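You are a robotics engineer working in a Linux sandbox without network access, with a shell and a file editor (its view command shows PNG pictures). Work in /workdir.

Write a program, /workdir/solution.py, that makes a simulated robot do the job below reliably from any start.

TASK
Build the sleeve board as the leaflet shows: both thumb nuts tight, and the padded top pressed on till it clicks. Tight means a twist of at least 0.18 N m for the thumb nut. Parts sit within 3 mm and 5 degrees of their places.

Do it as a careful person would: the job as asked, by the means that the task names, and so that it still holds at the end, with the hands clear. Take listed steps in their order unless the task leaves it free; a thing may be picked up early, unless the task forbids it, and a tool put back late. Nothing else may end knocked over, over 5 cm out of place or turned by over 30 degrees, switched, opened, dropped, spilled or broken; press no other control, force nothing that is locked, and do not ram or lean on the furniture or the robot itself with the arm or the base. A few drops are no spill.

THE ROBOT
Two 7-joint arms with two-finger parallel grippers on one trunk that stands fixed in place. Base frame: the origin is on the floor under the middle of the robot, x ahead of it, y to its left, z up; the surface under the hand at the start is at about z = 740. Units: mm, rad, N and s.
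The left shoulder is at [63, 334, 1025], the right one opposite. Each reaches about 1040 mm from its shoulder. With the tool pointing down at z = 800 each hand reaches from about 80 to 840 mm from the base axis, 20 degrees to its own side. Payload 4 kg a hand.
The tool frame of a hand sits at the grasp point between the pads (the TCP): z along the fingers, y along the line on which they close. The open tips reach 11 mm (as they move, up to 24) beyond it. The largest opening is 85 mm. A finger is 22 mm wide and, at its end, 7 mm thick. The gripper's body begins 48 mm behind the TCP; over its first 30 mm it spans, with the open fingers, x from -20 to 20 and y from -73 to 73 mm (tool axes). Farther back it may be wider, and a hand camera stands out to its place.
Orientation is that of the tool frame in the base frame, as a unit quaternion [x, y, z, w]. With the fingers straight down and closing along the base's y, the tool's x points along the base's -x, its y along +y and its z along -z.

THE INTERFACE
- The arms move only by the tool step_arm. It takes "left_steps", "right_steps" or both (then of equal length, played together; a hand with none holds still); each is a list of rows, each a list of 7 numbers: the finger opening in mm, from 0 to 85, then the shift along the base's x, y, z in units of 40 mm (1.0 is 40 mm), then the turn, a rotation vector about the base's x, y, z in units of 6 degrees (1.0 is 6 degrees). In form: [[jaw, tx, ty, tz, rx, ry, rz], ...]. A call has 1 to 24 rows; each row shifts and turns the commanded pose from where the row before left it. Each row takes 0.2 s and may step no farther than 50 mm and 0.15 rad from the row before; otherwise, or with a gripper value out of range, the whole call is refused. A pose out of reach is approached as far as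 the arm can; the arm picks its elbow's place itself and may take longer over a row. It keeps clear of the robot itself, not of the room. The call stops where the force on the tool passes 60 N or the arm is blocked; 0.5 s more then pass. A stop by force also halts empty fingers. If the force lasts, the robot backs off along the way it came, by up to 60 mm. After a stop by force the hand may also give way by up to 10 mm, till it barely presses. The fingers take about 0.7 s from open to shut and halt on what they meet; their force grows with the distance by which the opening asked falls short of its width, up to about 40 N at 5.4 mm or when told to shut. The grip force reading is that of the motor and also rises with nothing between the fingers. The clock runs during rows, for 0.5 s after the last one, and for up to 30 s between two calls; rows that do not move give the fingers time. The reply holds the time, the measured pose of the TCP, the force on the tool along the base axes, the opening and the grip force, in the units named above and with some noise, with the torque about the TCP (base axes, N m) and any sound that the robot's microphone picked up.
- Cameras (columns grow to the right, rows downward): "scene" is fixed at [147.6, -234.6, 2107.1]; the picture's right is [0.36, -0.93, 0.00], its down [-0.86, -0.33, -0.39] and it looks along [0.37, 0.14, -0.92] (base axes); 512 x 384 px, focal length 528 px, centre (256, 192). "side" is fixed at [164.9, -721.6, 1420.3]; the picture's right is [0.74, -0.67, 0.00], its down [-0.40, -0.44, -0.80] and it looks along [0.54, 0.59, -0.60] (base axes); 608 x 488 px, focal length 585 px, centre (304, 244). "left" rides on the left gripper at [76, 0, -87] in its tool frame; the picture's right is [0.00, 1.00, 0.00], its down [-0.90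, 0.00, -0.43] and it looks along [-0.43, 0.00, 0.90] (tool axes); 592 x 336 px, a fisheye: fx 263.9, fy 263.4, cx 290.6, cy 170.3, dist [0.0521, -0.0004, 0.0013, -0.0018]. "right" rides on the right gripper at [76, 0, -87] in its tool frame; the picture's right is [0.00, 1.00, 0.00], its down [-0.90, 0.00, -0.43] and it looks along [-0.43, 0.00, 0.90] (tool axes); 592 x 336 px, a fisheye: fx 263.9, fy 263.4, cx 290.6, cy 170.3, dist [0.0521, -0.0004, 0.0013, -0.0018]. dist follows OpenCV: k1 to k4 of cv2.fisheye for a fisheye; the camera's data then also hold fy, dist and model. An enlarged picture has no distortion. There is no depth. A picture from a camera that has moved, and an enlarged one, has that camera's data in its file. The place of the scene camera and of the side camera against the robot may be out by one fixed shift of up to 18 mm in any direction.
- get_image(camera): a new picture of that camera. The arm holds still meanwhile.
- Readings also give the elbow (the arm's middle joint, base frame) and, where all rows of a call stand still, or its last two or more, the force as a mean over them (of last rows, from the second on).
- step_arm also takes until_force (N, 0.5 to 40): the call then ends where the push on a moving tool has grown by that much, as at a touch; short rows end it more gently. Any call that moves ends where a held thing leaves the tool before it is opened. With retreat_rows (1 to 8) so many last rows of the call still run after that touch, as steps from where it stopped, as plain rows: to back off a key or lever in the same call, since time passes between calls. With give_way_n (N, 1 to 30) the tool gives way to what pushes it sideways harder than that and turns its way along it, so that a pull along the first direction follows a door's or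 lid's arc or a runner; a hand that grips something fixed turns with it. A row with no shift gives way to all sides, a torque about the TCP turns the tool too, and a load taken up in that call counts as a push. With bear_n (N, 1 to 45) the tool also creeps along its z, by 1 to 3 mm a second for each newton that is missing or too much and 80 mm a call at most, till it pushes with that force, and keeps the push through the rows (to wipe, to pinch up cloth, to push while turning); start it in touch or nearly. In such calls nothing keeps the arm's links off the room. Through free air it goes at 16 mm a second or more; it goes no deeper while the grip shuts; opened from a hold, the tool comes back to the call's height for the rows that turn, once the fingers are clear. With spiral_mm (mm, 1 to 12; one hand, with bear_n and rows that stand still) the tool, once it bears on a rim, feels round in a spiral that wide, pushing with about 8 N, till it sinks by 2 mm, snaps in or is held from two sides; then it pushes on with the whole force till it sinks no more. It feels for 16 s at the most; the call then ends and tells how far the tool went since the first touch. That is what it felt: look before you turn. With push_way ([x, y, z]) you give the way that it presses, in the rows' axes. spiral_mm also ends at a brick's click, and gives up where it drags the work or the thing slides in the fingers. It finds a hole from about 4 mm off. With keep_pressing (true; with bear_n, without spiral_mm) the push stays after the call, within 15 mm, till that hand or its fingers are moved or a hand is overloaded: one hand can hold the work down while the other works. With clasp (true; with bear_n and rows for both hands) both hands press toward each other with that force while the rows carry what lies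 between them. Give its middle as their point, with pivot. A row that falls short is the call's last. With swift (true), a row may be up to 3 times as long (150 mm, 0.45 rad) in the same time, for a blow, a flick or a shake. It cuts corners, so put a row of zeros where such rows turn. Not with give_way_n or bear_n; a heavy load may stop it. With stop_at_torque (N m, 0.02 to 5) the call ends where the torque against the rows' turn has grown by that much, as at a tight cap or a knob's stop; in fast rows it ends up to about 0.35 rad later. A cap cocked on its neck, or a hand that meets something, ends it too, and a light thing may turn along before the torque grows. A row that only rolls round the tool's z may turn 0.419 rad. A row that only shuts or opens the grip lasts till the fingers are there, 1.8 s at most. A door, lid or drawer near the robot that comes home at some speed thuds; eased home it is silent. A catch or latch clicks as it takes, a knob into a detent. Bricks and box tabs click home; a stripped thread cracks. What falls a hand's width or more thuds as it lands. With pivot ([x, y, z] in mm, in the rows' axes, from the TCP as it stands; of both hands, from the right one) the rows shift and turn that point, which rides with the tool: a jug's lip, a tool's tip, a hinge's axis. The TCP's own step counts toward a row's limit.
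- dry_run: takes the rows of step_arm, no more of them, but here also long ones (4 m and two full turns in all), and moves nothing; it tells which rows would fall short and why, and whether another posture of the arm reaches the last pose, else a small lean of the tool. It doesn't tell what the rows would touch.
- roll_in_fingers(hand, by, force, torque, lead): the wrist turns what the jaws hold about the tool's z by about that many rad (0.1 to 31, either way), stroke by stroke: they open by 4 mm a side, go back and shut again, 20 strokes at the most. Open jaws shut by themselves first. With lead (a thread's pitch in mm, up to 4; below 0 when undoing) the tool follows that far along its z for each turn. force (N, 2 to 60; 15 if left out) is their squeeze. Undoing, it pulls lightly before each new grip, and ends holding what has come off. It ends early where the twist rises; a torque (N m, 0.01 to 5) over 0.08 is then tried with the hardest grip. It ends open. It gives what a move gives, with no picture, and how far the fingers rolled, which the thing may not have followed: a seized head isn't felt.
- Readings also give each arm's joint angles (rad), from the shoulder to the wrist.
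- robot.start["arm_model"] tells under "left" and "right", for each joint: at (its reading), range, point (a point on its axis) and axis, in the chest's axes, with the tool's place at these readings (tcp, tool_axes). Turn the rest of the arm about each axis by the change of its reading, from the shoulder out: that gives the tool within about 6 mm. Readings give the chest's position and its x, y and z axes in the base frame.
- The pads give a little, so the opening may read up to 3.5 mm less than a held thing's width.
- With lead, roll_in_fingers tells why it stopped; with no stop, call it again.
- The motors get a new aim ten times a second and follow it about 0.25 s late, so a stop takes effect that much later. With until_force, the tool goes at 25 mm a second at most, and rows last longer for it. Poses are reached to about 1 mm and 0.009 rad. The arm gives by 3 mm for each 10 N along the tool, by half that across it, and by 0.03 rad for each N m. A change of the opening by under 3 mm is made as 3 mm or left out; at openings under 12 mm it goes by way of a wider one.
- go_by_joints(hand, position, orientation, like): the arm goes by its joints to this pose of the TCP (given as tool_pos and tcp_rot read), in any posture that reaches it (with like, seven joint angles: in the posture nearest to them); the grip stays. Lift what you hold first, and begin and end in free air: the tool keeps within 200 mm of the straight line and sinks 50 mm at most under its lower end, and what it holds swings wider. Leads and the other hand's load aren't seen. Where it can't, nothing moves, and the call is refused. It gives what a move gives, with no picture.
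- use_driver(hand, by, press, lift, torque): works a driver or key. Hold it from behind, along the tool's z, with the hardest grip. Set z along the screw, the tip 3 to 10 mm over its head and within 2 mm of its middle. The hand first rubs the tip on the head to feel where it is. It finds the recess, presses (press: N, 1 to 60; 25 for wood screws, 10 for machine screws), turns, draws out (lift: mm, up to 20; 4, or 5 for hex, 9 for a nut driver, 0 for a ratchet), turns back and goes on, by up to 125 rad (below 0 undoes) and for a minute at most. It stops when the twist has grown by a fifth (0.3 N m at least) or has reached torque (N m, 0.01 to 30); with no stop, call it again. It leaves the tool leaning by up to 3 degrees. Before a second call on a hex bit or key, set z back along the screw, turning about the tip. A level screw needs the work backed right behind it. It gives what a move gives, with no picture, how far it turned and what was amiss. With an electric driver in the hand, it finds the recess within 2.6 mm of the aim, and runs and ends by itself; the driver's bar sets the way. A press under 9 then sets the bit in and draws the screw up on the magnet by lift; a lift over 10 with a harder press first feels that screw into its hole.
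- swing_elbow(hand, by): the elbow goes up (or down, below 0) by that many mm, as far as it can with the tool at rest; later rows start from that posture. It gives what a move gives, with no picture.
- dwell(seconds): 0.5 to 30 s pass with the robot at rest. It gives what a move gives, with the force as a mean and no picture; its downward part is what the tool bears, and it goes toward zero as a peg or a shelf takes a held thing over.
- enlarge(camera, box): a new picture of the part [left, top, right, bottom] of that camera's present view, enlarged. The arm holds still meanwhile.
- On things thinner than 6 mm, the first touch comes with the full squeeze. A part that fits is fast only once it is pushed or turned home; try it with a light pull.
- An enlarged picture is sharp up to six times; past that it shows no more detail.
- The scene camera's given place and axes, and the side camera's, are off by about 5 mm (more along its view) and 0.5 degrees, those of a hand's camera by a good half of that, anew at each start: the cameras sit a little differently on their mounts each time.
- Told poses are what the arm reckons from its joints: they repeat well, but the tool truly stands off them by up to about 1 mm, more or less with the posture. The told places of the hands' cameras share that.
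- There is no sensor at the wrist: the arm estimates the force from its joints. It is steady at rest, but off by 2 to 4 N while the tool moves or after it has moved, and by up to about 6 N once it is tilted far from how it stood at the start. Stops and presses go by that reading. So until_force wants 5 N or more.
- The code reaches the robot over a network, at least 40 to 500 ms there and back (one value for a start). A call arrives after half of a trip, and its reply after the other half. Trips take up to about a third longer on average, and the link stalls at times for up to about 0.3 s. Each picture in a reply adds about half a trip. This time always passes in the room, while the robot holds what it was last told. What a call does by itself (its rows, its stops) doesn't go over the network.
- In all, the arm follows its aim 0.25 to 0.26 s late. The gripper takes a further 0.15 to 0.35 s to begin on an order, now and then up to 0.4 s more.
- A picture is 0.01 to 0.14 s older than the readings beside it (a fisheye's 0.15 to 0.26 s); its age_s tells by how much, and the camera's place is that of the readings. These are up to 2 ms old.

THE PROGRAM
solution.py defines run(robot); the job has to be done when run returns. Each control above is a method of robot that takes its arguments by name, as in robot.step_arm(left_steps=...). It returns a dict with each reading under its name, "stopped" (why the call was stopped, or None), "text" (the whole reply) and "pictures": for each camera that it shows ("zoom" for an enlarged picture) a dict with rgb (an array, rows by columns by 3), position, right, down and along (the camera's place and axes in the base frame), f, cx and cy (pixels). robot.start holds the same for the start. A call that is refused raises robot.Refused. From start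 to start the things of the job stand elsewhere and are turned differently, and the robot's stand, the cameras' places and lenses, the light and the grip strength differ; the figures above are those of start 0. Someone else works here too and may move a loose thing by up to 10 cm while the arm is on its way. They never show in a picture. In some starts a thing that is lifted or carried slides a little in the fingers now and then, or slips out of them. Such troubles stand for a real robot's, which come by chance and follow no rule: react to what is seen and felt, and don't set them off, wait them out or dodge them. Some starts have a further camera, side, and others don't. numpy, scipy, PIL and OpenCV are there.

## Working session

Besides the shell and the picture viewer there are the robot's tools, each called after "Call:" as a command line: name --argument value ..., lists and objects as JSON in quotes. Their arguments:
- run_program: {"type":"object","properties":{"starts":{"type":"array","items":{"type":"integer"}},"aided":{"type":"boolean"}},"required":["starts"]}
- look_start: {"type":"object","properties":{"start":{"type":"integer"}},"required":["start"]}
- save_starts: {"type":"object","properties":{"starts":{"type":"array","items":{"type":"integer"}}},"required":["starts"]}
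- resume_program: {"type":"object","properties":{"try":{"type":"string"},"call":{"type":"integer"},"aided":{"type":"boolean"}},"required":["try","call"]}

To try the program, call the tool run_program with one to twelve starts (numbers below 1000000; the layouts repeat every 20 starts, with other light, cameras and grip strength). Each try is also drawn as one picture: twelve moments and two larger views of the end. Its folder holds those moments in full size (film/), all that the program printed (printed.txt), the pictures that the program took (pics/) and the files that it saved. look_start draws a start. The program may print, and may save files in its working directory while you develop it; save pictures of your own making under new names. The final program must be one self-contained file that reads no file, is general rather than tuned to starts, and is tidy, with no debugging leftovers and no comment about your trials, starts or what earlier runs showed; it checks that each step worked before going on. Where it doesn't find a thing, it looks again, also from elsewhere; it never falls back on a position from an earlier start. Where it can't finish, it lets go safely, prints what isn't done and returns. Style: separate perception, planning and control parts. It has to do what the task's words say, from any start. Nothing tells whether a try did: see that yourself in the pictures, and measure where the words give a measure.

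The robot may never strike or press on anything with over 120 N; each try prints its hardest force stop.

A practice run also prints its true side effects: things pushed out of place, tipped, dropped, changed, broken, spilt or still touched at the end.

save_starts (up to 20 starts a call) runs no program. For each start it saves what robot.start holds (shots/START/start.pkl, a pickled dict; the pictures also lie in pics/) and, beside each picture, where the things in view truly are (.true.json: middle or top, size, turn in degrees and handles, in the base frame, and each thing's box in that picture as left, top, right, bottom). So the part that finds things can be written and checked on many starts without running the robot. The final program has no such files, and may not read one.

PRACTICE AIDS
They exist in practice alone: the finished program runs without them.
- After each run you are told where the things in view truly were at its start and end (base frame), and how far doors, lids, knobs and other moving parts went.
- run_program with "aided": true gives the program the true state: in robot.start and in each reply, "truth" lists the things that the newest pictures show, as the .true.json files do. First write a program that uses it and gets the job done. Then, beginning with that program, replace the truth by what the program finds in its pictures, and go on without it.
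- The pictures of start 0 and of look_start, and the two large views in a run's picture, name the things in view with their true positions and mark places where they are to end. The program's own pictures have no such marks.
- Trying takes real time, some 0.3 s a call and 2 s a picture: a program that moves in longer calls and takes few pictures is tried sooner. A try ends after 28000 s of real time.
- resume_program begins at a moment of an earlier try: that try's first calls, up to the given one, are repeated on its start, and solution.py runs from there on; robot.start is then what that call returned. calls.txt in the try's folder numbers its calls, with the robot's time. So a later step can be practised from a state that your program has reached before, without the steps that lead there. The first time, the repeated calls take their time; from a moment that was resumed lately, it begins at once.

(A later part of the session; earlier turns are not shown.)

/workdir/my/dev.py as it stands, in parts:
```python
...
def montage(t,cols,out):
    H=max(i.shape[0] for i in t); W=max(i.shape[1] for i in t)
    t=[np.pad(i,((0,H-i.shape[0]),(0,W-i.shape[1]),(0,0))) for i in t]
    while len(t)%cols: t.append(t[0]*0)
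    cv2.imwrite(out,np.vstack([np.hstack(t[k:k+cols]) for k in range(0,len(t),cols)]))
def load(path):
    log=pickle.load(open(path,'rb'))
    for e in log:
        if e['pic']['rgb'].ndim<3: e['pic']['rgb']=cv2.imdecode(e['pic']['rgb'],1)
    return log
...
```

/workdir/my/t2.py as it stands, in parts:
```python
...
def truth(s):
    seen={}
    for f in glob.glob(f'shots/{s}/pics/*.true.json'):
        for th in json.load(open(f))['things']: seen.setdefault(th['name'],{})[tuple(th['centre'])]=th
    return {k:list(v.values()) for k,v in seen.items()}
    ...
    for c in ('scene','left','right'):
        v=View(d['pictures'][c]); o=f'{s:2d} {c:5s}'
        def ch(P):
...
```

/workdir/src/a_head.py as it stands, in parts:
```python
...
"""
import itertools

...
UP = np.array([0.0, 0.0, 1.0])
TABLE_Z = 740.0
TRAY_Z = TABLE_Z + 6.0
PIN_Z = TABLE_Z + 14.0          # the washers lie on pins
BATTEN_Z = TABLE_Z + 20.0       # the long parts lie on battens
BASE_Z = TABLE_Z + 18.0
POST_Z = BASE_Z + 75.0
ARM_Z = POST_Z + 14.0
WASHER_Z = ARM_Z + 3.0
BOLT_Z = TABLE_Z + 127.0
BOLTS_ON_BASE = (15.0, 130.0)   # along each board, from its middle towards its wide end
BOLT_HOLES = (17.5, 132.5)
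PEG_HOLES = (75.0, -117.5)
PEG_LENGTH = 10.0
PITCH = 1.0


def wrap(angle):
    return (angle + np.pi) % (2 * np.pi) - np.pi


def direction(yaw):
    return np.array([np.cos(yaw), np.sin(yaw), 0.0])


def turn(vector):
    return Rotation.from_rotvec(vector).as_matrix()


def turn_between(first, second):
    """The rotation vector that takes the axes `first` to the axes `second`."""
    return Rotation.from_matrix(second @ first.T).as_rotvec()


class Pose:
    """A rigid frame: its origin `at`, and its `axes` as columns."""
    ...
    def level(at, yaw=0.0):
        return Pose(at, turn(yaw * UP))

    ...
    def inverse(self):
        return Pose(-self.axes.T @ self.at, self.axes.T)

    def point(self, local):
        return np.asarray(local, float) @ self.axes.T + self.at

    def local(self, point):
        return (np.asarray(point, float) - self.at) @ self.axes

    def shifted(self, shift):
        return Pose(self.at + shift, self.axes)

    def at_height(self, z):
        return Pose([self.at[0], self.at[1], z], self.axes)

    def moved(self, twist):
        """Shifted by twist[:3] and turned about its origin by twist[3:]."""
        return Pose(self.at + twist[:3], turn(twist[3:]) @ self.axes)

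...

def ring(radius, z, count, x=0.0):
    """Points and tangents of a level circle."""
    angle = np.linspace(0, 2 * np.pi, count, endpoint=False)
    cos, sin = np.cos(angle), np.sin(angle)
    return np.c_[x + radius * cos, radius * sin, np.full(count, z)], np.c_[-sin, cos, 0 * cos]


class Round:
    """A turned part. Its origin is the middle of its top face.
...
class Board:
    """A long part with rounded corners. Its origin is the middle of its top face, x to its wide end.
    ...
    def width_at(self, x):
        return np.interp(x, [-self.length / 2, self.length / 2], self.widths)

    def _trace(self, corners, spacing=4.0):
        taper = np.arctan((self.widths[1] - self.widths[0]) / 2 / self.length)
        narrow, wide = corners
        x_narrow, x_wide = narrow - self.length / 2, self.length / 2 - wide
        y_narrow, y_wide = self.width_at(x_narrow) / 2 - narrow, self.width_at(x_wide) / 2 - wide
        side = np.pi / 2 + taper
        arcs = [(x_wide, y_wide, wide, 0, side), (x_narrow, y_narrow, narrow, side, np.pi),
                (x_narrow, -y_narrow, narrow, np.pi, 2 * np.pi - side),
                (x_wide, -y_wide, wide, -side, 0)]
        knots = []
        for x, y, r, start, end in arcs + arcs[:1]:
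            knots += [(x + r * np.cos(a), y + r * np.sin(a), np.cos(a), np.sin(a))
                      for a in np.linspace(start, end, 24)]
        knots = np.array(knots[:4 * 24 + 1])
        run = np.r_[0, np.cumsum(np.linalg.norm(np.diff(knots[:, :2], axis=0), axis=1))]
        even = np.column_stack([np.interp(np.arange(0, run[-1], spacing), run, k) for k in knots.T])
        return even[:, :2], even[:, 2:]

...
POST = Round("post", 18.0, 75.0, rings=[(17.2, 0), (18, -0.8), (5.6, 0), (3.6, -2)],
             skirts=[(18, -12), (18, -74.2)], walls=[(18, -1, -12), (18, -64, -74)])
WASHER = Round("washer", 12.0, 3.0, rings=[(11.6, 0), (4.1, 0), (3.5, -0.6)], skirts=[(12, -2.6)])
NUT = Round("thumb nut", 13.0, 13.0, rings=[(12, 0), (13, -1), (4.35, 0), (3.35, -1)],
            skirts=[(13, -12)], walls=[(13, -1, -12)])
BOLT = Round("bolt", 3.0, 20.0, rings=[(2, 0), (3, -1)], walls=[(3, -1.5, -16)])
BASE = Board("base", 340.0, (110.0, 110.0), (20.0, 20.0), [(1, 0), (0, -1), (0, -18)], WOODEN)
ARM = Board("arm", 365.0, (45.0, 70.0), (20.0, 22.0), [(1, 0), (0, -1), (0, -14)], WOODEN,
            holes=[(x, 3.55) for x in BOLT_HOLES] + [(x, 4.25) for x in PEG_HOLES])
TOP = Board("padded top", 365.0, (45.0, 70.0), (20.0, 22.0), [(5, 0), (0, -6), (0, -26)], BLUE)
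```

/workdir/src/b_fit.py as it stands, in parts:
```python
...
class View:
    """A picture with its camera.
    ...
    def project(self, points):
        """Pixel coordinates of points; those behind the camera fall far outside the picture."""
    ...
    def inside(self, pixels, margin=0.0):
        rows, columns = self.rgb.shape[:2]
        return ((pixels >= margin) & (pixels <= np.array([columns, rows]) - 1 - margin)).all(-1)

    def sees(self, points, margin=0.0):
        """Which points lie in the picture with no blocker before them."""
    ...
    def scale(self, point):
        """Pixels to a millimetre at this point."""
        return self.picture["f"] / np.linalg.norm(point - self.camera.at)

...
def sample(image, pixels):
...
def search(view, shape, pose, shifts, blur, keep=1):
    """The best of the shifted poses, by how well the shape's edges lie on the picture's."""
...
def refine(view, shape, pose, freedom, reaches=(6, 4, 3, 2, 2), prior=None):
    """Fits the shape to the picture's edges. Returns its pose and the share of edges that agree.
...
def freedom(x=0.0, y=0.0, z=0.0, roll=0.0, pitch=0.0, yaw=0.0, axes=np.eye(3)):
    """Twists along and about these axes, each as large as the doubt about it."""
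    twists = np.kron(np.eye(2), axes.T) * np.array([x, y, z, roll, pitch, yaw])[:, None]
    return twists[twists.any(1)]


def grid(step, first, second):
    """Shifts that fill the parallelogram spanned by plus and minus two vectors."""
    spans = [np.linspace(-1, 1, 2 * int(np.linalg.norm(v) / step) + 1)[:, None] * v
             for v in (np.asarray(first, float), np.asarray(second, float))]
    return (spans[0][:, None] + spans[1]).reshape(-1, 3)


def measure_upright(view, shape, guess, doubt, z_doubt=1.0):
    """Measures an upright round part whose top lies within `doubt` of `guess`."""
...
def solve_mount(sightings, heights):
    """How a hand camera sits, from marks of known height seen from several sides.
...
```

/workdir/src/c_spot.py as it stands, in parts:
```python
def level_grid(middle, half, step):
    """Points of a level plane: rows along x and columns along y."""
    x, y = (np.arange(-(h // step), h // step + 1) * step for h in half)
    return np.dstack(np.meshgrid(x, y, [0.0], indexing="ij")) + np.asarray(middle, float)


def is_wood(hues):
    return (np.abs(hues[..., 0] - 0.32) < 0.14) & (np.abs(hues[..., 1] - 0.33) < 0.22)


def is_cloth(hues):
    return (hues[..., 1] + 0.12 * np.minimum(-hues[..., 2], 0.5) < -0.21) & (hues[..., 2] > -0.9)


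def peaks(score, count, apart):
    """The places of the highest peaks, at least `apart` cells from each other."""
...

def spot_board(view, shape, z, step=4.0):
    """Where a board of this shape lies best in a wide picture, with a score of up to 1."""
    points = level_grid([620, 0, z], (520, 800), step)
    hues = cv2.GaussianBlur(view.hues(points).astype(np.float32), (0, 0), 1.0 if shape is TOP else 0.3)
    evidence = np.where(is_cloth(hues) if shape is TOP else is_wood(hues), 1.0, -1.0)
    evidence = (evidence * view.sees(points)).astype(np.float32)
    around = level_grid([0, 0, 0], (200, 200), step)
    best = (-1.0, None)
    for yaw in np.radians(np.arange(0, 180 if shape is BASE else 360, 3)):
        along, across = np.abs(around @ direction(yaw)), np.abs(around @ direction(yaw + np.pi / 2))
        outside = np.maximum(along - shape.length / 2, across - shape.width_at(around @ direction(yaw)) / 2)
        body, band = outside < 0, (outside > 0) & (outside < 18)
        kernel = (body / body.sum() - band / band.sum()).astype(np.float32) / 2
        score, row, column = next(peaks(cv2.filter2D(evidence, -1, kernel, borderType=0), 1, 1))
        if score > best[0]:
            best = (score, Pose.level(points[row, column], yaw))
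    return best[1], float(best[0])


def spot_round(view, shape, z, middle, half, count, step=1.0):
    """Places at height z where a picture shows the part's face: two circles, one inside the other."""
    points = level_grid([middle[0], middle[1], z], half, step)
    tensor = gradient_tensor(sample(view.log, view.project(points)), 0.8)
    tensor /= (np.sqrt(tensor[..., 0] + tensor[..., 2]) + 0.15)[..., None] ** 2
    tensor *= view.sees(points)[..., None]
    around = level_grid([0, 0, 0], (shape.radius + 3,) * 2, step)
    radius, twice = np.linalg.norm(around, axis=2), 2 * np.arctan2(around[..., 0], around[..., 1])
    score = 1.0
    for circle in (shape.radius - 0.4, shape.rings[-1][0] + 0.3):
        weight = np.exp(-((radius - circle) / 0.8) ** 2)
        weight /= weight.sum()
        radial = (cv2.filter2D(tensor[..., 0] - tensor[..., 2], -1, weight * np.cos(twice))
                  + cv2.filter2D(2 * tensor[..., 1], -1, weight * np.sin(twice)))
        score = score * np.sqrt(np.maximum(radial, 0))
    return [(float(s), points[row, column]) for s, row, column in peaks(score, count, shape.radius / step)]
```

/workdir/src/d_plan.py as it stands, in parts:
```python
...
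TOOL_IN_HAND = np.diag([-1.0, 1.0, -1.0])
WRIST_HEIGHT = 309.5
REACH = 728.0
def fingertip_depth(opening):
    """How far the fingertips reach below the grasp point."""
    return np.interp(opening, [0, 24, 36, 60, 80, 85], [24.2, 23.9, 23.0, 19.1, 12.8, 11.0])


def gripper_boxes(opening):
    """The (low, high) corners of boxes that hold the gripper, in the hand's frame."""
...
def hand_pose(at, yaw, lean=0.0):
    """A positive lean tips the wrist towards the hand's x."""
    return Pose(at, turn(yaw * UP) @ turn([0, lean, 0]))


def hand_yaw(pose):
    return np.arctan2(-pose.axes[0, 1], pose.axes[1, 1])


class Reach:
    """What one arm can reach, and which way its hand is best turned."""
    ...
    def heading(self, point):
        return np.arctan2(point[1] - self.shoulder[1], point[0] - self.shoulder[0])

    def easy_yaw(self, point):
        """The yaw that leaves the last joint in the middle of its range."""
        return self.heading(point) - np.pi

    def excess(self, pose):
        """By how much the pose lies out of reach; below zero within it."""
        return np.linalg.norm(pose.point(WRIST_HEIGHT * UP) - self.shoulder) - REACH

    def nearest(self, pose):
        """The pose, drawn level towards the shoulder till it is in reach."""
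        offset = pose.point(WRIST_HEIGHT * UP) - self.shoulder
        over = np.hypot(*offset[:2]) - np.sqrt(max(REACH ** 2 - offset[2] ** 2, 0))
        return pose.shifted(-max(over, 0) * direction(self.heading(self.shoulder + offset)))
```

View /workdir/my/a.png

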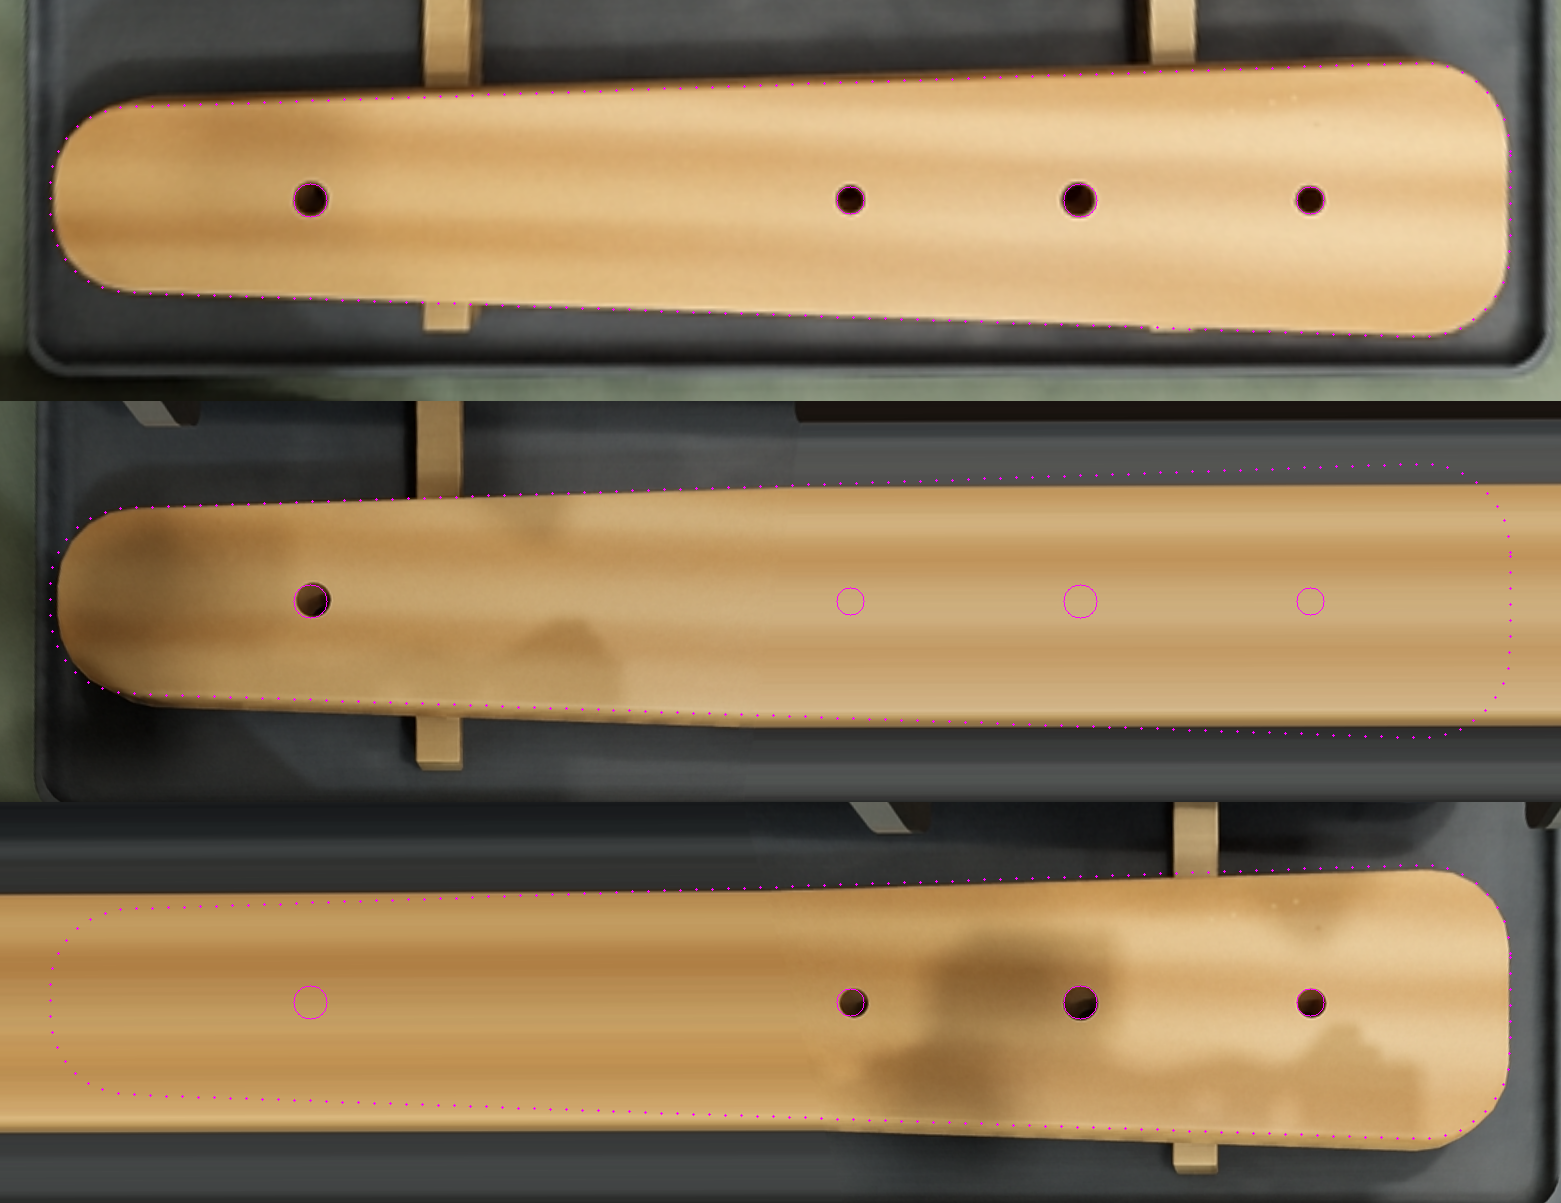

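Call:
save_starts --starts '[101,222,343,464,585,706,827,948]'

```text
shots/101: start.pkl, pics/000_scene.true.json, pics/000_right.true.json, pics/000_left.true.json, pics/000_side.true.json
shots/222: start.pkl, pics/000_scene.true.json, pics/000_right.true.json, pics/000_left.true.json, pics/000_side.true.json
shots/343: start.pkl, pics/000_scene.true.json, pics/000_right.true.json, pics/000_left.true.json, pics/000_side.true.json
shots/464: start.pkl, pics/000_scene.true.json, pics/000_right.true.json, pics/000_left.true.json, pics/000_side.true.json
shots/585: start.pkl, pics/000_scene.true.json, pics/000_right.true.json, pics/000_left.true.json, pics/000_side.true.json
shots/706: start.pkl, pics/000_scene.true.json, pics/000_right.true.json, pics/000_left.true.json, pics/000_side.true.json
shots/827: start.pkl, pics/000_scene.true.json, pics/000_right.true.json, pics/000_left.true.json, pics/000_side.true.json
shots/948: start.pkl, pics/000_scene.true.json, pics/000_right.true.json, pics/000_left.true.json, pics/000_side.true.json
```

```bash
cd /workdir && sed -i 's/^POST_Z = BASE_Z + 75.0/POST_Z = BASE_Z + 76.5/; s/^PEG_HOLES = (75.0, -117.5)/PEG_HOLES = (74.5, -117.5)/; s/^WASHER_Z = ARM_Z + 3.0/WASHER_Z = ARM_Z + 3.0\nNUT_Z = WASHER_Z + 13.0\nTOP_Z = ARM_Z + 26.0/' src/a_head.py && cat > my/t6.py <<'E'
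exec(open('my/t2.py').read().split("if __name__")[0])
for s in (1,101,2,222,3,343,4,464,5,585,6,706,7,827,8,948):
    T=truth(s); d=pickle.load(open(f'shots/{s}/start.pkl','rb'))
    print(s,d['chest position'],d['left_tool_pos'],[(n[-4:],T[n][0]['centre'],T[n][0]['foot_top_z'],T[n][0]['yaw']) for n in('sleeve board base','sleeve board arm','wooden post')])
E
python3 my/t6.py; cat > my/t7.py <<'E'
exec(open('my/t2.py').read().split("if __name__")[0])
L,R=np.array([60,330]),np.array([60,-330])
for s in range(20):
    T=truth(s); t=T['sleeve board base'][0]; b=Pose.level([*t['centre'][:2],758],np.radians(t['yaw']))
    dl=[np.linalg.norm(b.point([x,0,0])[:2]-L) for x in (15,130,-120)]; dr=[np.linalg.norm(b.point([x,0,0])[:2]-R) for x in (10,72,-120)]
    h=np.arctan2(*(b.at[:2]-R)[::-1]); o=f'{s:2d} L{np.round(dl)} R{np.round(dr)} dead {np.degrees(wrap(b.yaw-h)):5.0f}'
    for n in ('sleeve board arm','padded top'):
        t=T[n][0]; p=Pose.level([*t['centre'][:2],758],np.radians(t['yaw'])); o+=f" {n[-3:]} {np.linalg.norm(p.point([13,0,0])[:2]-R):.0f} {t['yaw']:.0f}"
    o+=' post %s'%[round(np.linalg.norm(t['centre'][:2]-L)) for t in T['wooden post']]
    if 'sleeve board leaflet' in T: o+=' leaf %s %s'%(T['sleeve board leaflet'][0]['centre'][:2],T['sleeve board leaflet'][0]['yaw'])
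    print(o)
E
python3 my/t7.py
```

```text
1 [-0.0, 0.0, 1024.8] [548.1, 318.0, 997.5] [('base', [580.0, -24.0, 803.0], [740.0, 867.0], -63.0), (' arm', [753.0, -346.0, 767.0], [760.0, 774.0], 175.0), ('post', [772.0, 324.0, 783.0], [746.0, 821.0], -87.0)]
101 [0.1, -0.0, 1024.7] [410.7, 206.9, 1083.4] [('base', [580.0, -24.0, 803.0], [740.0, 867.0], -63.0), (' arm', [753.0, -346.0, 767.0], [760.0, 774.0], 175.0), ('post', [772.0, 324.0, 783.0], [746.0, 821.0], -87.0)]
2 [-0.1, 0.1, 1024.9] [430.0, 410.5, 1072.0] [('base', [579.0, 71.0, 803.0], [740.0, 867.0], 173.0), (' arm', [750.0, -165.0, 767.0], [760.0, 774.0], -179.0), ('post', [673.0, 488.0, 783.0], [746.0, 821.0], -85.0)]
222 [0.0, 0.1, 1024.9] [488.0, 486.6, 1086.4] [('base', [579.0, 71.0, 803.0], [740.0, 867.0], 173.0), (' arm', [750.0, -165.0, 767.0], [760.0, 774.0], -179.0), ('post', [673.0, 488.0, 783.0], [746.0, 821.0], -85.0)]
3 [0.1, 0.1, 1024.8] [452.5, 301.4, 1056.2] [('base', [585.0, -83.0, 803.0], [740.0, 867.0], -169.0), (' arm', [749.0, -298.0, 767.0], [760.0, 774.0], 176.0), ('post', [744.0, 350.0, 783.0], [746.0, 821.0], -79.0)]
343 [-0.1, -0.1, 1024.9] [471.2, 271.0, 1016.7] [('base', [585.0, -83.0, 803.0], [740.0, 867.0], -169.0), (' arm', [749.0, -298.0, 767.0], [760.0, 774.0], 176.0), ('post', [744.0, 350.0, 783.0], [746.0, 821.0], -80.0)]
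4 [0.0, 0.1, 1024.7] [429.9, 163.4, 1085.8] [('base', [591.0, -72.0, 803.0], [740.0, 867.0], 44.0), (' arm', [782.0, -327.0, 767.0], [760.0, 774.0], -176.0), ('post', [723.0, 298.0, 783.0], [746.0, 821.0], -99.0)]
464 [-0.1, 0.1, 1024.7] [486.0, 243.5, 994.9] [('base', [591.0, -72.0, 803.0], [740.0, 867.0], 44.0), (' arm', [782.0, -327.0, 767.0], [760.0, 774.0], -176.0), ('post', [723.0, 298.0, 783.0], [746.0, 821.0], -99.0)]
5 [0.1, 0.1, 1024.8] [509.0, 339.4, 1003.8] [('base', [573.0, 51.0, 803.0], [740.0, 867.0], -16.0), (' arm', [794.0, -268.0, 767.0], [760.0, 774.0], -175.0), ('post', [716.0, 352.0, 783.0], [746.0, 821.0], -92.0)]
585 [-0.1, -0.1, 1024.8] [478.2, 259.3, 1041.8] [('base', [573.0, 51.0, 803.0], [740.0, 867.0], -16.0), (' arm', [794.0, -268.0, 767.0], [760.0, 774.0], -175.0), ('post', [716.0, 352.0, 783.0], [746.0, 821.0], -92.0)]
6 [-0.0, 0.1, 1024.8] [462.6, 286.2, 1061.3] [('base', [553.0, -12.0, 803.0], [740.0, 867.0], -25.0), (' arm', [739.0, -295.0, 767.0], [760.0, 774.0], 175.0), ('post', [710.0, 358.0, 783.0], [746.0, 821.0], -106.0)]
706 [-0.1, 0.1, 1024.6] [479.6, 254.2, 1065.4] [('base', [553.0, -12.0, 803.0], [740.0, 867.0], -25.0), (' arm', [739.0, -295.0, 767.0], [760.0, 774.0], 175.0), ('post', [710.0, 358.0, 783.0], [746.0, 821.0], -106.0)]
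7 [0.1, -0.1, 1024.8] [531.8, 537.1, 1019.8] [('base', [568.0, 85.0, 803.0], [740.0, 867.0], -152.0), (' arm', [780.0, -190.0, 767.0], [760.0, 774.0], -165.0), ('post', [632.0, 445.0, 783.0], [746.0, 821.0], -84.0)]
827 [-0.0, 0.1, 1024.8] [505.2, 371.1, 1004.8] [('base', [568.0, 85.0, 803.0], [740.0, 867.0], -152.0), (' arm', [779.0, -190.0, 767.0], [760.0, 774.0], -165.0), ('post', [632.0, 445.0, 783.0], [746.0, 821.0], -84.0)]
8 [-0.1, -0.2, 1024.7] [475.9, 261.9, 1027.4] [('base', [644.0, -27.0, 803.0], [740.0, 867.0], 89.0), (' arm', [729.0, -306.0, 767.0], [760.0, 774.0], -178.0), ('post', [727.0, 363.0, 783.0], [746.0, 821.0], -87.0)]
948 [-0.1, 0.1, 1024.7] [562.0, 375.0, 1036.5] [('base', [644.0, -27.0, 803.0], [740.0, 867.0], 89.0), (' arm', [729.0, -306.0, 767.0], [760.0, 774.0], -178.0), ('post', [727.0, 363.0, 783.0], [746.0, 821.0], -87.0)]
 0 L[606. 499. 734.] R[601. 560. 698.] dead   134 arm 628 179 top 634 179 post [638, 654] leaf [886.0, -50.0] -88.0
 1 L[642. 746. 527.] R[603. 603. 622.] dead   -93 arm 680 175 top 681 175 post [712, 722]
 2 L[566. 460. 694.] R[649. 607. 746.] dead   135 arm 697 -179 top 683 -179 post [633, 624]
 3 L[658. 591. 752.] R[571. 511. 697.] dead   166 arm 677 176 top 673 176 post [684, 703]
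 4 L[668. 698. 658.] R[600. 659. 478.] dead    18 arm 709 -176 top 722 -176 post [664, 659]
 5 L[599. 711. 468.] R[645. 685. 574.] dead   -53 arm 724 -175 top 730 -175 post [656, 657]
 6 L[615. 728. 482.] R[592. 628. 533.] dead   -58 arm 667 175 top 661 175 post [651, 628]
 7 L[555. 498. 642.] R[646. 586. 774.] dead   169 arm 721 -165 top 732 -165 post [583, 583]
 8 L[677. 629. 752.] R[663. 695. 610.] dead    62 arm 656 -178 top 663 -178 post [668, 673]
 9 L[568. 561. 605.] R[593. 647. 486.] dead    31 arm 581 172 top 571 172 post [641, 635] leaf [877.0, 18.0] -96.0
10 L[602. 715. 471.] R[632. 671. 563.] dead   -54 arm 590 179 top 591 179 post [647, 628]
11 L[709. 787. 632.] R[673. 656. 724.] dead  -109 arm 657 -177 top 665 -177 post [623, 628]
12 L[621. 733. 492.] R[528. 538. 532.] dead   -86 arm 638 177 top 638 177 post [627, 628]
13 L[679. 595. 787.] R[689. 700. 685.] dead    84 arm 619 -170 top 637 -170 post [593, 597]
14 L[657. 555. 782.] R[689. 685. 716.] dead    98 arm 666 -171 top 678 -171 post [610, 626]
15 L[703. 703. 727.] R[659. 709. 561.] dead    38 arm 657 179 top 665 179 post [692, 693] leaf [896.0, -48.0] -95.0
16 L[657. 542. 792.] R[643. 614. 717.] dead   121 arm 646 174 top 647 174 post [688, 705] leaf [940.0, -85.0] -98.0
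17 L[637. 725. 547.] R[619. 677. 498.] dead   -20 arm 664 -173 top 674 -173 post [605, 626]
18 L[574. 558. 621.] R[609. 659. 510.] dead    37 arm 729 -178 top 730 -178 post [594, 592]
19 L[617. 535. 724.] R[525. 472. 642.] dead   151 arm 697 -179 top 701 -179 post [603, 610]
```

```bash
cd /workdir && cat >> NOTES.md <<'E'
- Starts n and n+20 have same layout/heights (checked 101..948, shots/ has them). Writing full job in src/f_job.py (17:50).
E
python3 - <<'E'
s=open('src/a_head.py').read()
s=s.replace('''PEG_LENGTH = 10.0
''','''PEG_LENGTH = 10.0
CLEAR_Z = TOP_Z + 12.0          # what is carried above this height clears all on the table
''')
s=s.replace('''    def _trace(self''','''    def outside(self, pose, points):
        """How far points lie outside the board at this pose, seen from above; below zero inside."""
        x, y = np.moveaxis(pose.local(points)[..., :2], -1, 0)
        return np.maximum(np.abs(x) - self.length / 2, np.abs(y) - self.width_at(x) / 2)

    def _trace(self''')
s=s.replace('''BASE = Board(''','''BOLT_HOLE = Round("bolt hole", 3.55, 0.0, rings=[(3.55, 0)])
PEG_HOLE = Round("peg hole", 4.25, 0.0, rings=[(4.25, 0)])
BASE = Board(''')
s=s.replace("holes=[(x, 3.55) for x in BOLT_HOLES] + [(x, 4.25) for x in PEG_HOLES])","holes=[(x, BOLT_HOLE.radius) for x in BOLT_HOLES] + [(x, PEG_HOLE.radius) for x in PEG_HOLES])")
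s=s.replace('''def ring(radius''','''def pose_through(points, stations, z):
    """The level pose at height z that has these two points at these places along its x."""
    way = (points[1] - points[0]) * np.sign(stations[1] - stations[0])
    yaw = np.arctan2(way[1], way[0])
    return Pose.level(np.mean(points, 0) - np.mean(stations) * direction(yaw), yaw).at_height(z)


def ring(radius''')
s=s.replace('''    def moved(self''','''    def along(self, x, z):
        """The point at x along this frame, set to the height z."""
        return np.r_[self.point([x, 0, 0])[:2], z]

    def moved(self''')
open('src/a_head.py','w').write(s)

s=open('src/c_spot.py').read()
a=s.index('def spot_board'); b=s.index('def spot_round')
s=s[:a]+'''def spot_board(view, shape, z, base=None, step=4.0):
    """Where a board of this shape lies best in a wide picture, with a score of up to 1.

    The wood of the `base`, where that is given, is not taken for the board's.
    """
    points = level_grid([620, 0, z], (520, 800), step)
    hues = cv2.GaussianBlur(view.hues(points).astype(np.float32), (0, 0), 1.0 if shape is TOP else 0.3)
    evidence = np.where(is_cloth(hues) if shape is TOP else is_wood(hues), 1.0, -1.0)
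    evidence = (evidence * view.sees(points)).astype(np.float32)
    if base is not None and shape is ARM:
        evidence[BASE.outside(base, points) < 20] = 0.0
    around = level_grid([0, 0, 0], (200, 200), step)
    best = (-1.0, None)
    for yaw in np.radians(np.arange(0, 180 if shape is BASE else 360, 3)):
        outside = shape.outside(Pose.level([0, 0, 0], yaw), around)
        body, band = outside < 0, (outside > 0) & (outside < 18)
        kernel = (body / body.sum() - band / band.sum()).astype(np.float32) / 2
        score, row, column = next(peaks(cv2.filter2D(evidence, -1, kernel, borderType=0), 1, 1))
        if score > best[0]:
            best = (score, Pose.level(points[row, column], yaw))
    return best[1], float(best[0])


def measure_board(view, shape, guess):
    """Measures a board that lies near `guess`, either way round."""
    free = freedom(x=8, y=8, z=0.7, yaw=0.06)
    fits = [refine(view, shape, guess.moved(np.r_[0, 0, 0, spin * UP]), free, (12, 8, 6, 4, 3, 2, 2))
            for spin in (0, np.pi)]
    return max(fits, key=lambda fit: fit[1])


'''+s[b:]+'''

def identify(view, guess, doubt):
    """Which round part lies with its top near `guess`: its shape, pose and the fit's quality."""
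    fits = []
    for shape in (POST, WASHER, NUT):
        z = LYING_Z[shape]
        if abs(z - guess[2]) < 20:
            ray = guess - view.camera.at
            fits.append((shape, *measure_upright(view, shape, guess + ray * (z - guess[2]) / ray[2], doubt)))
    return max(fits, key=lambda fit: fit[2])


def spot_small_parts(view, middle, half):
    """The (shape, top) of the posts, washers and nuts that a picture shows in this area."""
    found = []
    for shape in (POST, WASHER, NUT):
        for score, guess in spot_round(view, shape, LYING_Z[shape], middle, half, 5):
            if score > 0.2 and all(np.linalg.norm(guess - top) > 15 for _, top in found):
                kind, pose, quality = identify(view, guess, 3.0)
                if quality > 0.6:
                    found.append((kind, pose.at))
    return found


def measure_held(view, shape, hand, held):
    """Measures a part between the fingers, where it may have slid or swivelled from `held`."""
    free = freedom(x=4, y=0.5, z=1.5, roll=0.01, pitch=0.06, yaw=0.02 * (shape is ARM), axes=hand.axes)
    best = refine(view, shape, hand @ held, free)
    shifts = grid(0.5, 14 * hand.axes[:, 0], [0, 0, 0])
    for sink, pitch in itertools.product((0, 4, 8), (0, -0.12, 0.12, -0.25, 0.25)):
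        if best[1] > 0.8:
            break
        start = search(view, shape, hand @ Pose(-sink * UP, turn([0, pitch, 0])) @ held, shifts, 2.0)[0]
        best = max(best, refine(view, shape, start, free), key=lambda fit: fit[1])
    return hand.inverse() @ best[0], best[1]


def free_room(view, base):
    """How far each point of the table is from anything but the base. Returns it as a function."""
    seen, _ = measure_board(view, BASE, spot_board(view, BASE, BASE_Z)[0])
    step, half = 4.0, np.array([520.0, 800.0])
    points = level_grid([620, 0, TABLE_Z], half, step)
    shown = points + (seen.at - base.at)
    hues = cv2.GaussianBlur(view.hues(shown).astype(np.float32), (0, 0), 0.8)
    taken = ~(is_table(hues) & view.sees(shown)) & (BASE.outside(base, points) > 12)
    taken = cv2.morphologyEx(taken.astype(np.uint8), cv2.MORPH_OPEN, np.ones((4, 4), np.uint8))
    room = cv2.distanceTransform(1 - taken, cv2.DIST_L2, 5) * step
    return lambda places: sample(room, ((places - points[0, 0]) / step)[..., 1::-1])
'''
s=s.replace('''def is_cloth''','''def is_table(hues):
    return (np.abs(hues[..., 0]) < 0.09) & (np.abs(hues[..., 1]) < 0.11) & (hues[..., 2] > -0.7)


def is_cloth''')
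open('src/c_spot.py','w').write(s)
s=open('src/a_head.py').read()
s=s.rstrip('\n')+'''

LYING_Z = {POST: TRAY_Z + POST.height, WASHER: PIN_Z + WASHER.height, NUT: TRAY_Z + NUT.height,
           ARM: BATTEN_Z + ARM.height, TOP: BATTEN_Z + TOP.height}
SEATED_Z = {POST: POST_Z, ARM: ARM_Z, WASHER: WASHER_Z, NUT: NUT_Z, TOP: TOP_Z}
'''
open('src/a_head.py','w').write(s)

s=open('src/d_plan.py').read()
s=s.rstrip('\n')+'''

    def ceiling(self, pose):
        """The greatest height to which the pose can rise straight up."""
        offset = pose.point(WRIST_HEIGHT * UP) - self.shoulder
        return pose.at[2] - offset[2] + np.sqrt(max(REACH ** 2 - offset[:2] @ offset[:2], 0))

    def way_up(self, pose, z):
        """Poses that lead from this one to the height z, straight up for as long as the arm can."""
        straight = pose.at_height(max(min(z, self.ceiling(pose)), pose.at[2]))
        return [straight, self.nearest(straight.at_height(z))] if straight.at[2] < z else [straight]

    def survey_pose(self, point, z=1050.0):
        """A pose from which the hand's camera has the table round this point in view."""
        yaw = self.easy_yaw(point) + np.copysign(np.pi / 2, self.shoulder[1])
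        return self.nearest(hand_pose(np.r_[point[:2], z] - 40 * direction(yaw), yaw))

    def grip(self, centre, yaw, tips_z, width):
        """The hand's pose round `centre`, with the least lean that leaves it room to lift."""
        sense = np.sign(np.cos(yaw - self.easy_yaw(centre)))
        for lean in sense * np.radians(np.arange(0, 22, 1.0)):
            axis = hand_pose(centre, yaw, lean).axes[:, 2]
            z = tips_z + fingertip_depth(width) * np.cos(lean) + 11 * abs(np.sin(lean))
            pose = hand_pose(centre + axis * (z - centre[2]) / axis[2], yaw, lean)
            if self.ceiling(pose) > z + 45:
                return pose
        return None

    def carrying_yaw(self, top, held):
        """A yaw at which the hand can hold a round part upright with its top at this point."""
        yaws = self.easy_yaw(top) + np.radians([0, 90, -90, 150, -150])
        return min(yaws, key=lambda yaw: max(self.excess(Pose.level(top, yaw) @ held.inverse()), 0))


def is_workable(base, left, right, margin=0.0):
    """Whether the left hand reaches both bolts and the right one can lay boards on this base."""
    over_bolts = [Pose(base.along(x, CLEAR_Z + 62)) for x in BOLTS_ON_BASE]
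    over_middle = Pose(base.along(BOLTS_ON_BASE[0], CLEAR_Z + 32))
    return (max(left.excess(pose) for pose in over_bolts) < -2 - margin
            and right.excess(over_middle) < -25 - margin
            and abs(wrap(base.yaw - right.heading(base.at))) > 0.33 + 0.008 * margin)


def plan_base_move(base, room, left, right):
    """The least twist about the middle bolt that makes the base workable and touches nothing."""
    handle = Pose.level(base.along(BOLTS_ON_BASE[0], BASE_Z), base.yaw)
    grasp = handle.inverse() @ base
    outline = grasp.point(np.c_[BASE.outline[::2], np.zeros(len(BASE.outline[::2]))])
    needed = np.minimum(room(handle.point(outline)) - 3, 20)
    twists = np.array([(x, y, 0, 0, 0, np.radians(spin)) for x, y, spin in itertools.product(
        range(-200, 41, 10), range(-120, 121, 10), range(-42, 43, 6))])
    for twist in twists[np.argsort(np.linalg.norm(twists * [1, 1, 0, 0, 0, 160], axis=1))]:
        if is_workable(handle.moved(twist) @ grasp, left, right, margin=8.0) and all(
                (room(handle.moved(share * twist).point(outline)) >= needed).all()
                for share in np.linspace(0.1, 1, 10)):
            return twist
    return None
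'''
open('src/d_plan.py','w').write(s)
E
cat > src/e_hand.py <<'E'


# ======================================================================================
# Control
# ======================================================================================


class Trouble(Exception):
    """A step went wrong in a way that another attempt may mend."""


class Hand:
    """One arm with its gripper and camera."""

    def __init__(self, robot, side):
        self.robot, self.side = robot, side
        self.reading = robot.start
        self.reach = Reach(self._shoulder())
        self.aim = self.pose
        self.jaw = min(self.width, 85.0)
        self.parked = False
        self.load, self.held = None, None       # the shape in the fingers, and its pose in the hand
        self.sounds = []
        first = robot.start["pictures"][side]
        self.lens = {key: value for key, value in first.items() if key != "rgb"}
        self.picture_size = first["rgb"].shape[1::-1]
        self.camera_in_hand = self.pose.inverse() @ View(first).told
        self.mount = None
        self.table_colour = None

    def _shoulder(self):
        start = self.robot.start
        joints = np.array(start["arm_model"][self.side]["point"], float)
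        chest = Pose(start["chest position"], np.transpose(start["chest axes"]))
        return chest.point([joints[0, 0], joints[0, 1], joints[1, 2]])

    # ----- readings

    @property
    def pose(self):
        axes = Rotation.from_quat(self.reading[self.side + "_tcp_rot"]).as_matrix()
        return Pose(self.reading[self.side + "_tool_pos"], axes @ TOOL_IN_HAND)

    @property
    def width(self):
        return self.reading[self.side + "_width"]

    @property
    def part(self):
        """The pose of what the hand holds."""
        return self.pose @ self.held

    @property
    def clear_z(self):
        """The height at which the hand and its load pass over everything."""
        below = 0.0 if self.load is None else self.load.height + PEG_LENGTH * (self.load is TOP) - self.held.at[2]
        return CLEAR_Z + max(below, fingertip_depth(0))

    def _wound_yaw(self):
        """The hand's yaw, counted so that it tells how far the last joint is wound."""
        model = self.robot.start["arm_model"][self.side]
        sense = -np.sign(np.dot(model["axis"][6], model["tool_axes"][2]))
        rough = self.reach.easy_yaw(self.pose.at) + sense * self.reading[self.side + "_joint angles"][6]
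        return rough + wrap(hand_yaw(self.aim) - rough)

    # ----- motion

    def _rows(self, goals, speed):
        """Rows from the aim through the goals, turning the way that the wrist allows."""
        rows, wound = [], self._wound_yaw()
        for goal in goals:
            easy, start = self.reach.easy_yaw(goal.at), self.aim
            spin = easy + wrap(hand_yaw(goal) - easy) - wound
            if abs(wrap(spin)) < 0.2:
                spin = wrap(spin)
            wound += spin
            rest = turn_between(start.axes, turn(-spin * UP) @ goal.axes)
            count = max(np.linalg.norm(goal.at - start.at) / speed, (abs(spin) + np.linalg.norm(rest)) / 0.14)
            count = max(int(np.ceil(count)), 1)
            shares = np.ones(count) if count < 3 else np.r_[0.5, np.ones(count - 1), 0.5]
            for share in np.cumsum(shares) / count:
                aim = Pose(start.at + share * (goal.at - start.at),
                           turn(share * spin * UP) @ turn(share * rest) @ start.axes)
                rows.append(self._row(aim.at - self.aim.at, turn_between(self.aim.axes, aim.axes)))
                self.aim = aim
        return rows

    def _row(self, shift=np.zeros(3), rotation=np.zeros(3)):
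        return [float(v) for v in (self.jaw, *(shift / 40.0), *(np.degrees(rotation) / 6.0))]

    def _take(self, reply):
        """Notes a reply, and raises Trouble if the load has left the fingers."""
        self.reading, self.parked = reply, False
        self.sounds += [value for key, value in reply.items() if "sound" in key or "heard" in key]
        if reply["stopped"] or np.linalg.norm(self.pose.at - self.aim.at) > 3.0:
            self.aim = self.pose
        if self.load is not None and (self.width < 10 or "left the" in str(reply["stopped"])):
            lost, self.load = self.load, None
            raise Trouble(f"the {lost.name} slipped out of the fingers")
        return reply["stopped"]

    def play(self, rows, **options):
        """Runs the rows. Returns why they were stopped, or None."""
        for first in range(0, len(rows), 24):
            reply = self.robot.step_arm(**{self.side + "_steps": rows[first:first + 24]}, **options)
            if reply["stopped"]:
                break
        return self._take(reply)

    def move(self, *goals, speed=35.0, settle=False):
        """Goes through the goals in free air; `speed` is in mm a row."""
        stopped = self.play(self._rows(goals, speed) + [self._row()] * (2 if settle else 0))
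        if stopped:
            raise Trouble(f"the {self.side} hand was stopped: {stopped}")
        if np.linalg.norm(self.pose.at - goals[-1].at) > 5.0:
            raise Trouble(f"the {self.side} hand fell short")

    def rise(self, z):
        if self.aim.at[2] < z - 2.0:
            self.move(*self.reach.way_up(self.aim, z), speed=25.0)

    def travel(self, goal, jaw=None):
        """Goes to a goal that lies in free air, over everything on the way, and comes to rest."""
        self.rise(self.clear_z)
        if jaw is not None:
            self.jaw = jaw
        above = self.reach.way_up(goal, self.clear_z)[::-1] if goal.at[2] < self.clear_z else []
        self.move(*above, goal, settle=True)

    def park(self):
        if not self.parked:
            at = np.array([330.0, np.copysign(480.0, self.reach.shoulder[1]), 1000.0])
            self.travel(hand_pose(at, self.reach.easy_yaw(at)))
            self.parked = True

    def close_in(self, goal):
        """Comes down on the goal in stages, each of which mends the error that the last one left."""
        self.move(goal.shifted(7.0 * UP), settle=True)
        for height in (3.0, 0.0):
            self.aim = self.pose
            self.move(goal.shifted(height * UP), settle=True)

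    def feel(self, *goals, force=7.0, speed=5.0):
        """Goes through the goals till something pushes back with `force`. Tells whether it did."""
        return bool(self.play(self._rows(goals, speed), until_force=force))

    def descend(self, goal):
        """Lowers the open hand to the goal, ready for things in its way."""
        self.aim = self.pose
        way = self.reach.way_up(goal, self.aim.at[2])[::-1]
        self.move(way[0])
        if self.feel(*way[1:], goal) and self.pose.at[2] > goal.at[2] + 3.0:
            raise Trouble(f"the {self.side} hand met something on its way down")

    def spiral(self, radius, force):
        """Feels round for the hole with the load bearing down."""
        self.play([self._row()] * 2, bear_n=force, spiral_mm=radius, push_way=[0.0, 0.0, -1.0])
        self.aim = self.pose

    def roll(self, angle, torque):
        """Screws in what lies between the fingers. Returns why that ended early, or None."""
        reply = self.robot.roll_in_fingers(hand=self.side, by=angle, force=15, torque=torque, lead=PITCH)
        stopped = self._take(reply)
        self.aim, self.jaw = self.pose, self.width
        return stopped

    # ----- the gripper

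    def set_jaw(self, opening):
        self.jaw = opening
        self.play([self._row()])

    def grip(self, shape, pose, width):
        """Shuts the fingers on the part at this pose, and checks by their width that they have it."""
        opening = self.jaw
        self.set_jaw(0.0)
        if not width - 4.0 < self.width < width + 2.5:
            self.set_jaw(opening)
            raise Trouble(f"the fingers did not shut on the {shape.name}")
        self.load, self.held = shape, self.pose.inverse() @ pose
        self.held.at[1] = 0.0

    def release(self):
        self.load = None
        self.set_jaw(min(self.width + 15.0, 85.0))

    # ----- pictures

    def _view(self, picture):
        blockers = [(self.pose, *box) for box in gripper_boxes(self.width)]
        return View(picture, self.mount, self.table_colour, blockers)

    def overview(self):
        view = self._view(self.robot.get_image(camera=self.side)["pictures"][self.side])
        view.hues(view.camera.point(UP))
        self.table_colour = view.table_colour
        return view

    def close_up(self, points, margin):
        """An enlarged picture that holds these points, with `margin` mm round them."""
        camera = self.pose @ self.camera_in_hand
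        whole = View(dict(self.lens, rgb=np.zeros((1, 1, 3)), position=camera.at, right=camera.axes[:, 0],
                          down=camera.axes[:, 1], along=camera.axes[:, 2]), self.mount)
        points = np.atleast_2d(points)
        pixels = np.clip(whole.project(points), 0, self.picture_size)
        pad = margin * np.array([[whole.scale(point)] for point in points])
        low, high = (pixels - pad).min(0), (pixels + pad).max(0)
        middle, half = (low + high) / 2, np.maximum((high - low) / 2, 45)
        box = np.clip([middle - half, middle + half], 0, self.picture_size).ravel()
        reply = self.robot.enlarge(camera=self.side, box=[int(v) for v in box])
        return self._view(reply["pictures"]["zoom"])

    def calibrate(self, marks, z):
        """Finds how the camera sits by looking at the (shape, top) marks from three sides."""
        tops = np.array([top for _, top in marks])
        middle, side = tops.mean(0), np.sign(self.reach.shoulder[1])
        sightings = []
        for spin, rise in ((side * np.pi / 2, 40.0), (0.0, 0.0), (-side * np.pi / 2, 0.0)):
            pose = hand_pose(np.r_[middle[:2], z + rise], self.reach.easy_yaw(middle) + spin)
            self.travel(self.reach.nearest(pose), jaw=85.0)
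            view = self.close_up(tops, 28.0)
            for number, (shape, top) in enumerate(marks):
                found, quality = measure_upright(view, shape, top, 11.0)
                if quality > 0.55:
                    sightings.append((view.told, number, view.camera.local(found.at)))
        counts = np.bincount([number for _, number, _ in sightings], minlength=len(marks))
        if np.sum(counts == 3) < 2:
            raise Trouble(f"the {self.side} camera lost sight of its marks")
        mount, places, misses = solve_mount(sightings, tops[:, 2])
        if np.median(misses) > 0.5:
            raise Trouble(f"the {self.side} camera's views of its marks disagree")
        self.mount = mount
        return [(shape, place) for (shape, _), place, count in zip(marks, places, counts) if count]
E
cat > src/f_job.py <<'E'


class Job:
    """The steps of the leaflet. The left hand sets the small parts and the right one the boards."""

    ATTEMPTS = 6
    GRIP_X = 13.0           # the boards balance here
    TWIST = 0.3             # N m
    PUSH = 40.0             # N

    def __init__(self, robot):
        self.robot = robot
        self.left, self.right = Hand(robot, "left"), Hand(robot, "right")
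        self.base = None        # its pose, with x towards the outer bolt
        self.loose = []         # the (shape, top) of the small parts last seen lying loose

    def steps(self):
        bolts = list(enumerate(("middle", "outer")))
        return ([("finding the small parts", self.survey), ("finding the base", self.prepare_base)]
                + [(f"the post on the {name} bolt", partial(self.fit_round, POST, k)) for k, name in bolts]
                + [("the arm", partial(self.fit_board, ARM))]
                + [(f"the washer on the {name} bolt", partial(self.fit_round, WASHER, k)) for k, name in bolts]
                + [step for k, name in bolts for step in (
                    (f"the nut on the {name} bolt", partial(self.fit_round, NUT, k)),
                    (f"tightening the nut on the {name} bolt", partial(self.tighten, k)))]
                + [("the padded top", partial(self.fit_board, TOP)),
                   ("pressing the padded top home", self.press_top)])

    def build(self):
        """Does the steps in their order. Returns the names of those that are not done."""
        steps = self.steps()
        for number, (name, step) in enumerate(steps):
            if not any(self.attempt(name, step) for _ in range(self.ATTEMPTS)):
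                return [name for name, _ in steps[number:]]
        return []

    def attempt(self, name, step):
        try:
            step()
            return True
        except (Trouble, self.robot.Refused) as trouble:
            print(f"{name}: {trouble}")
            for hand in (self.left, self.right):
                hand.aim = hand.pose
            return False

    def leave(self):
        for hand in (self.left, self.right):
            self.attempt(f"clearing the {hand.side} hand", hand.park)

    def use(self, hand):
        """The hand, with the other one out of its way."""
        (self.right if hand is self.left else self.left).park()
        return hand

    def bolt(self, k):
        return self.base.along(BOLTS_ON_BASE[k], BOLT_Z)

    def scene(self):
        self.left.park()
        self.right.park()
        return View(self.robot.get_image(camera="scene")["pictures"]["scene"])

    # ----- finding things

    def survey(self):
        hand = self.use(self.left)
        for station in ([640, 350], [600, 150], [600, 520]):
            self.look_for_small_parts(hand, station)
            if len(self.loose) >= 4:
                self.loose = hand.calibrate(self.loose, CLEAR_Z + 25)
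                return
        raise Trouble("too few of them are in sight")

    def look_for_small_parts(self, hand, station):
        middle, half = np.r_[station, TRAY_Z], np.array([230.0, 200.0])
        hand.travel(hand.reach.survey_pose(middle, 1080.0), jaw=85.0)
        if hand.table_colour is None:
            hand.overview()
        view = hand.close_up(level_grid(middle, half, 50.0).reshape(-1, 3), 10.0)
        elsewhere = [part for part in self.loose if (np.abs(part[1] - middle)[:2] > half).any()]
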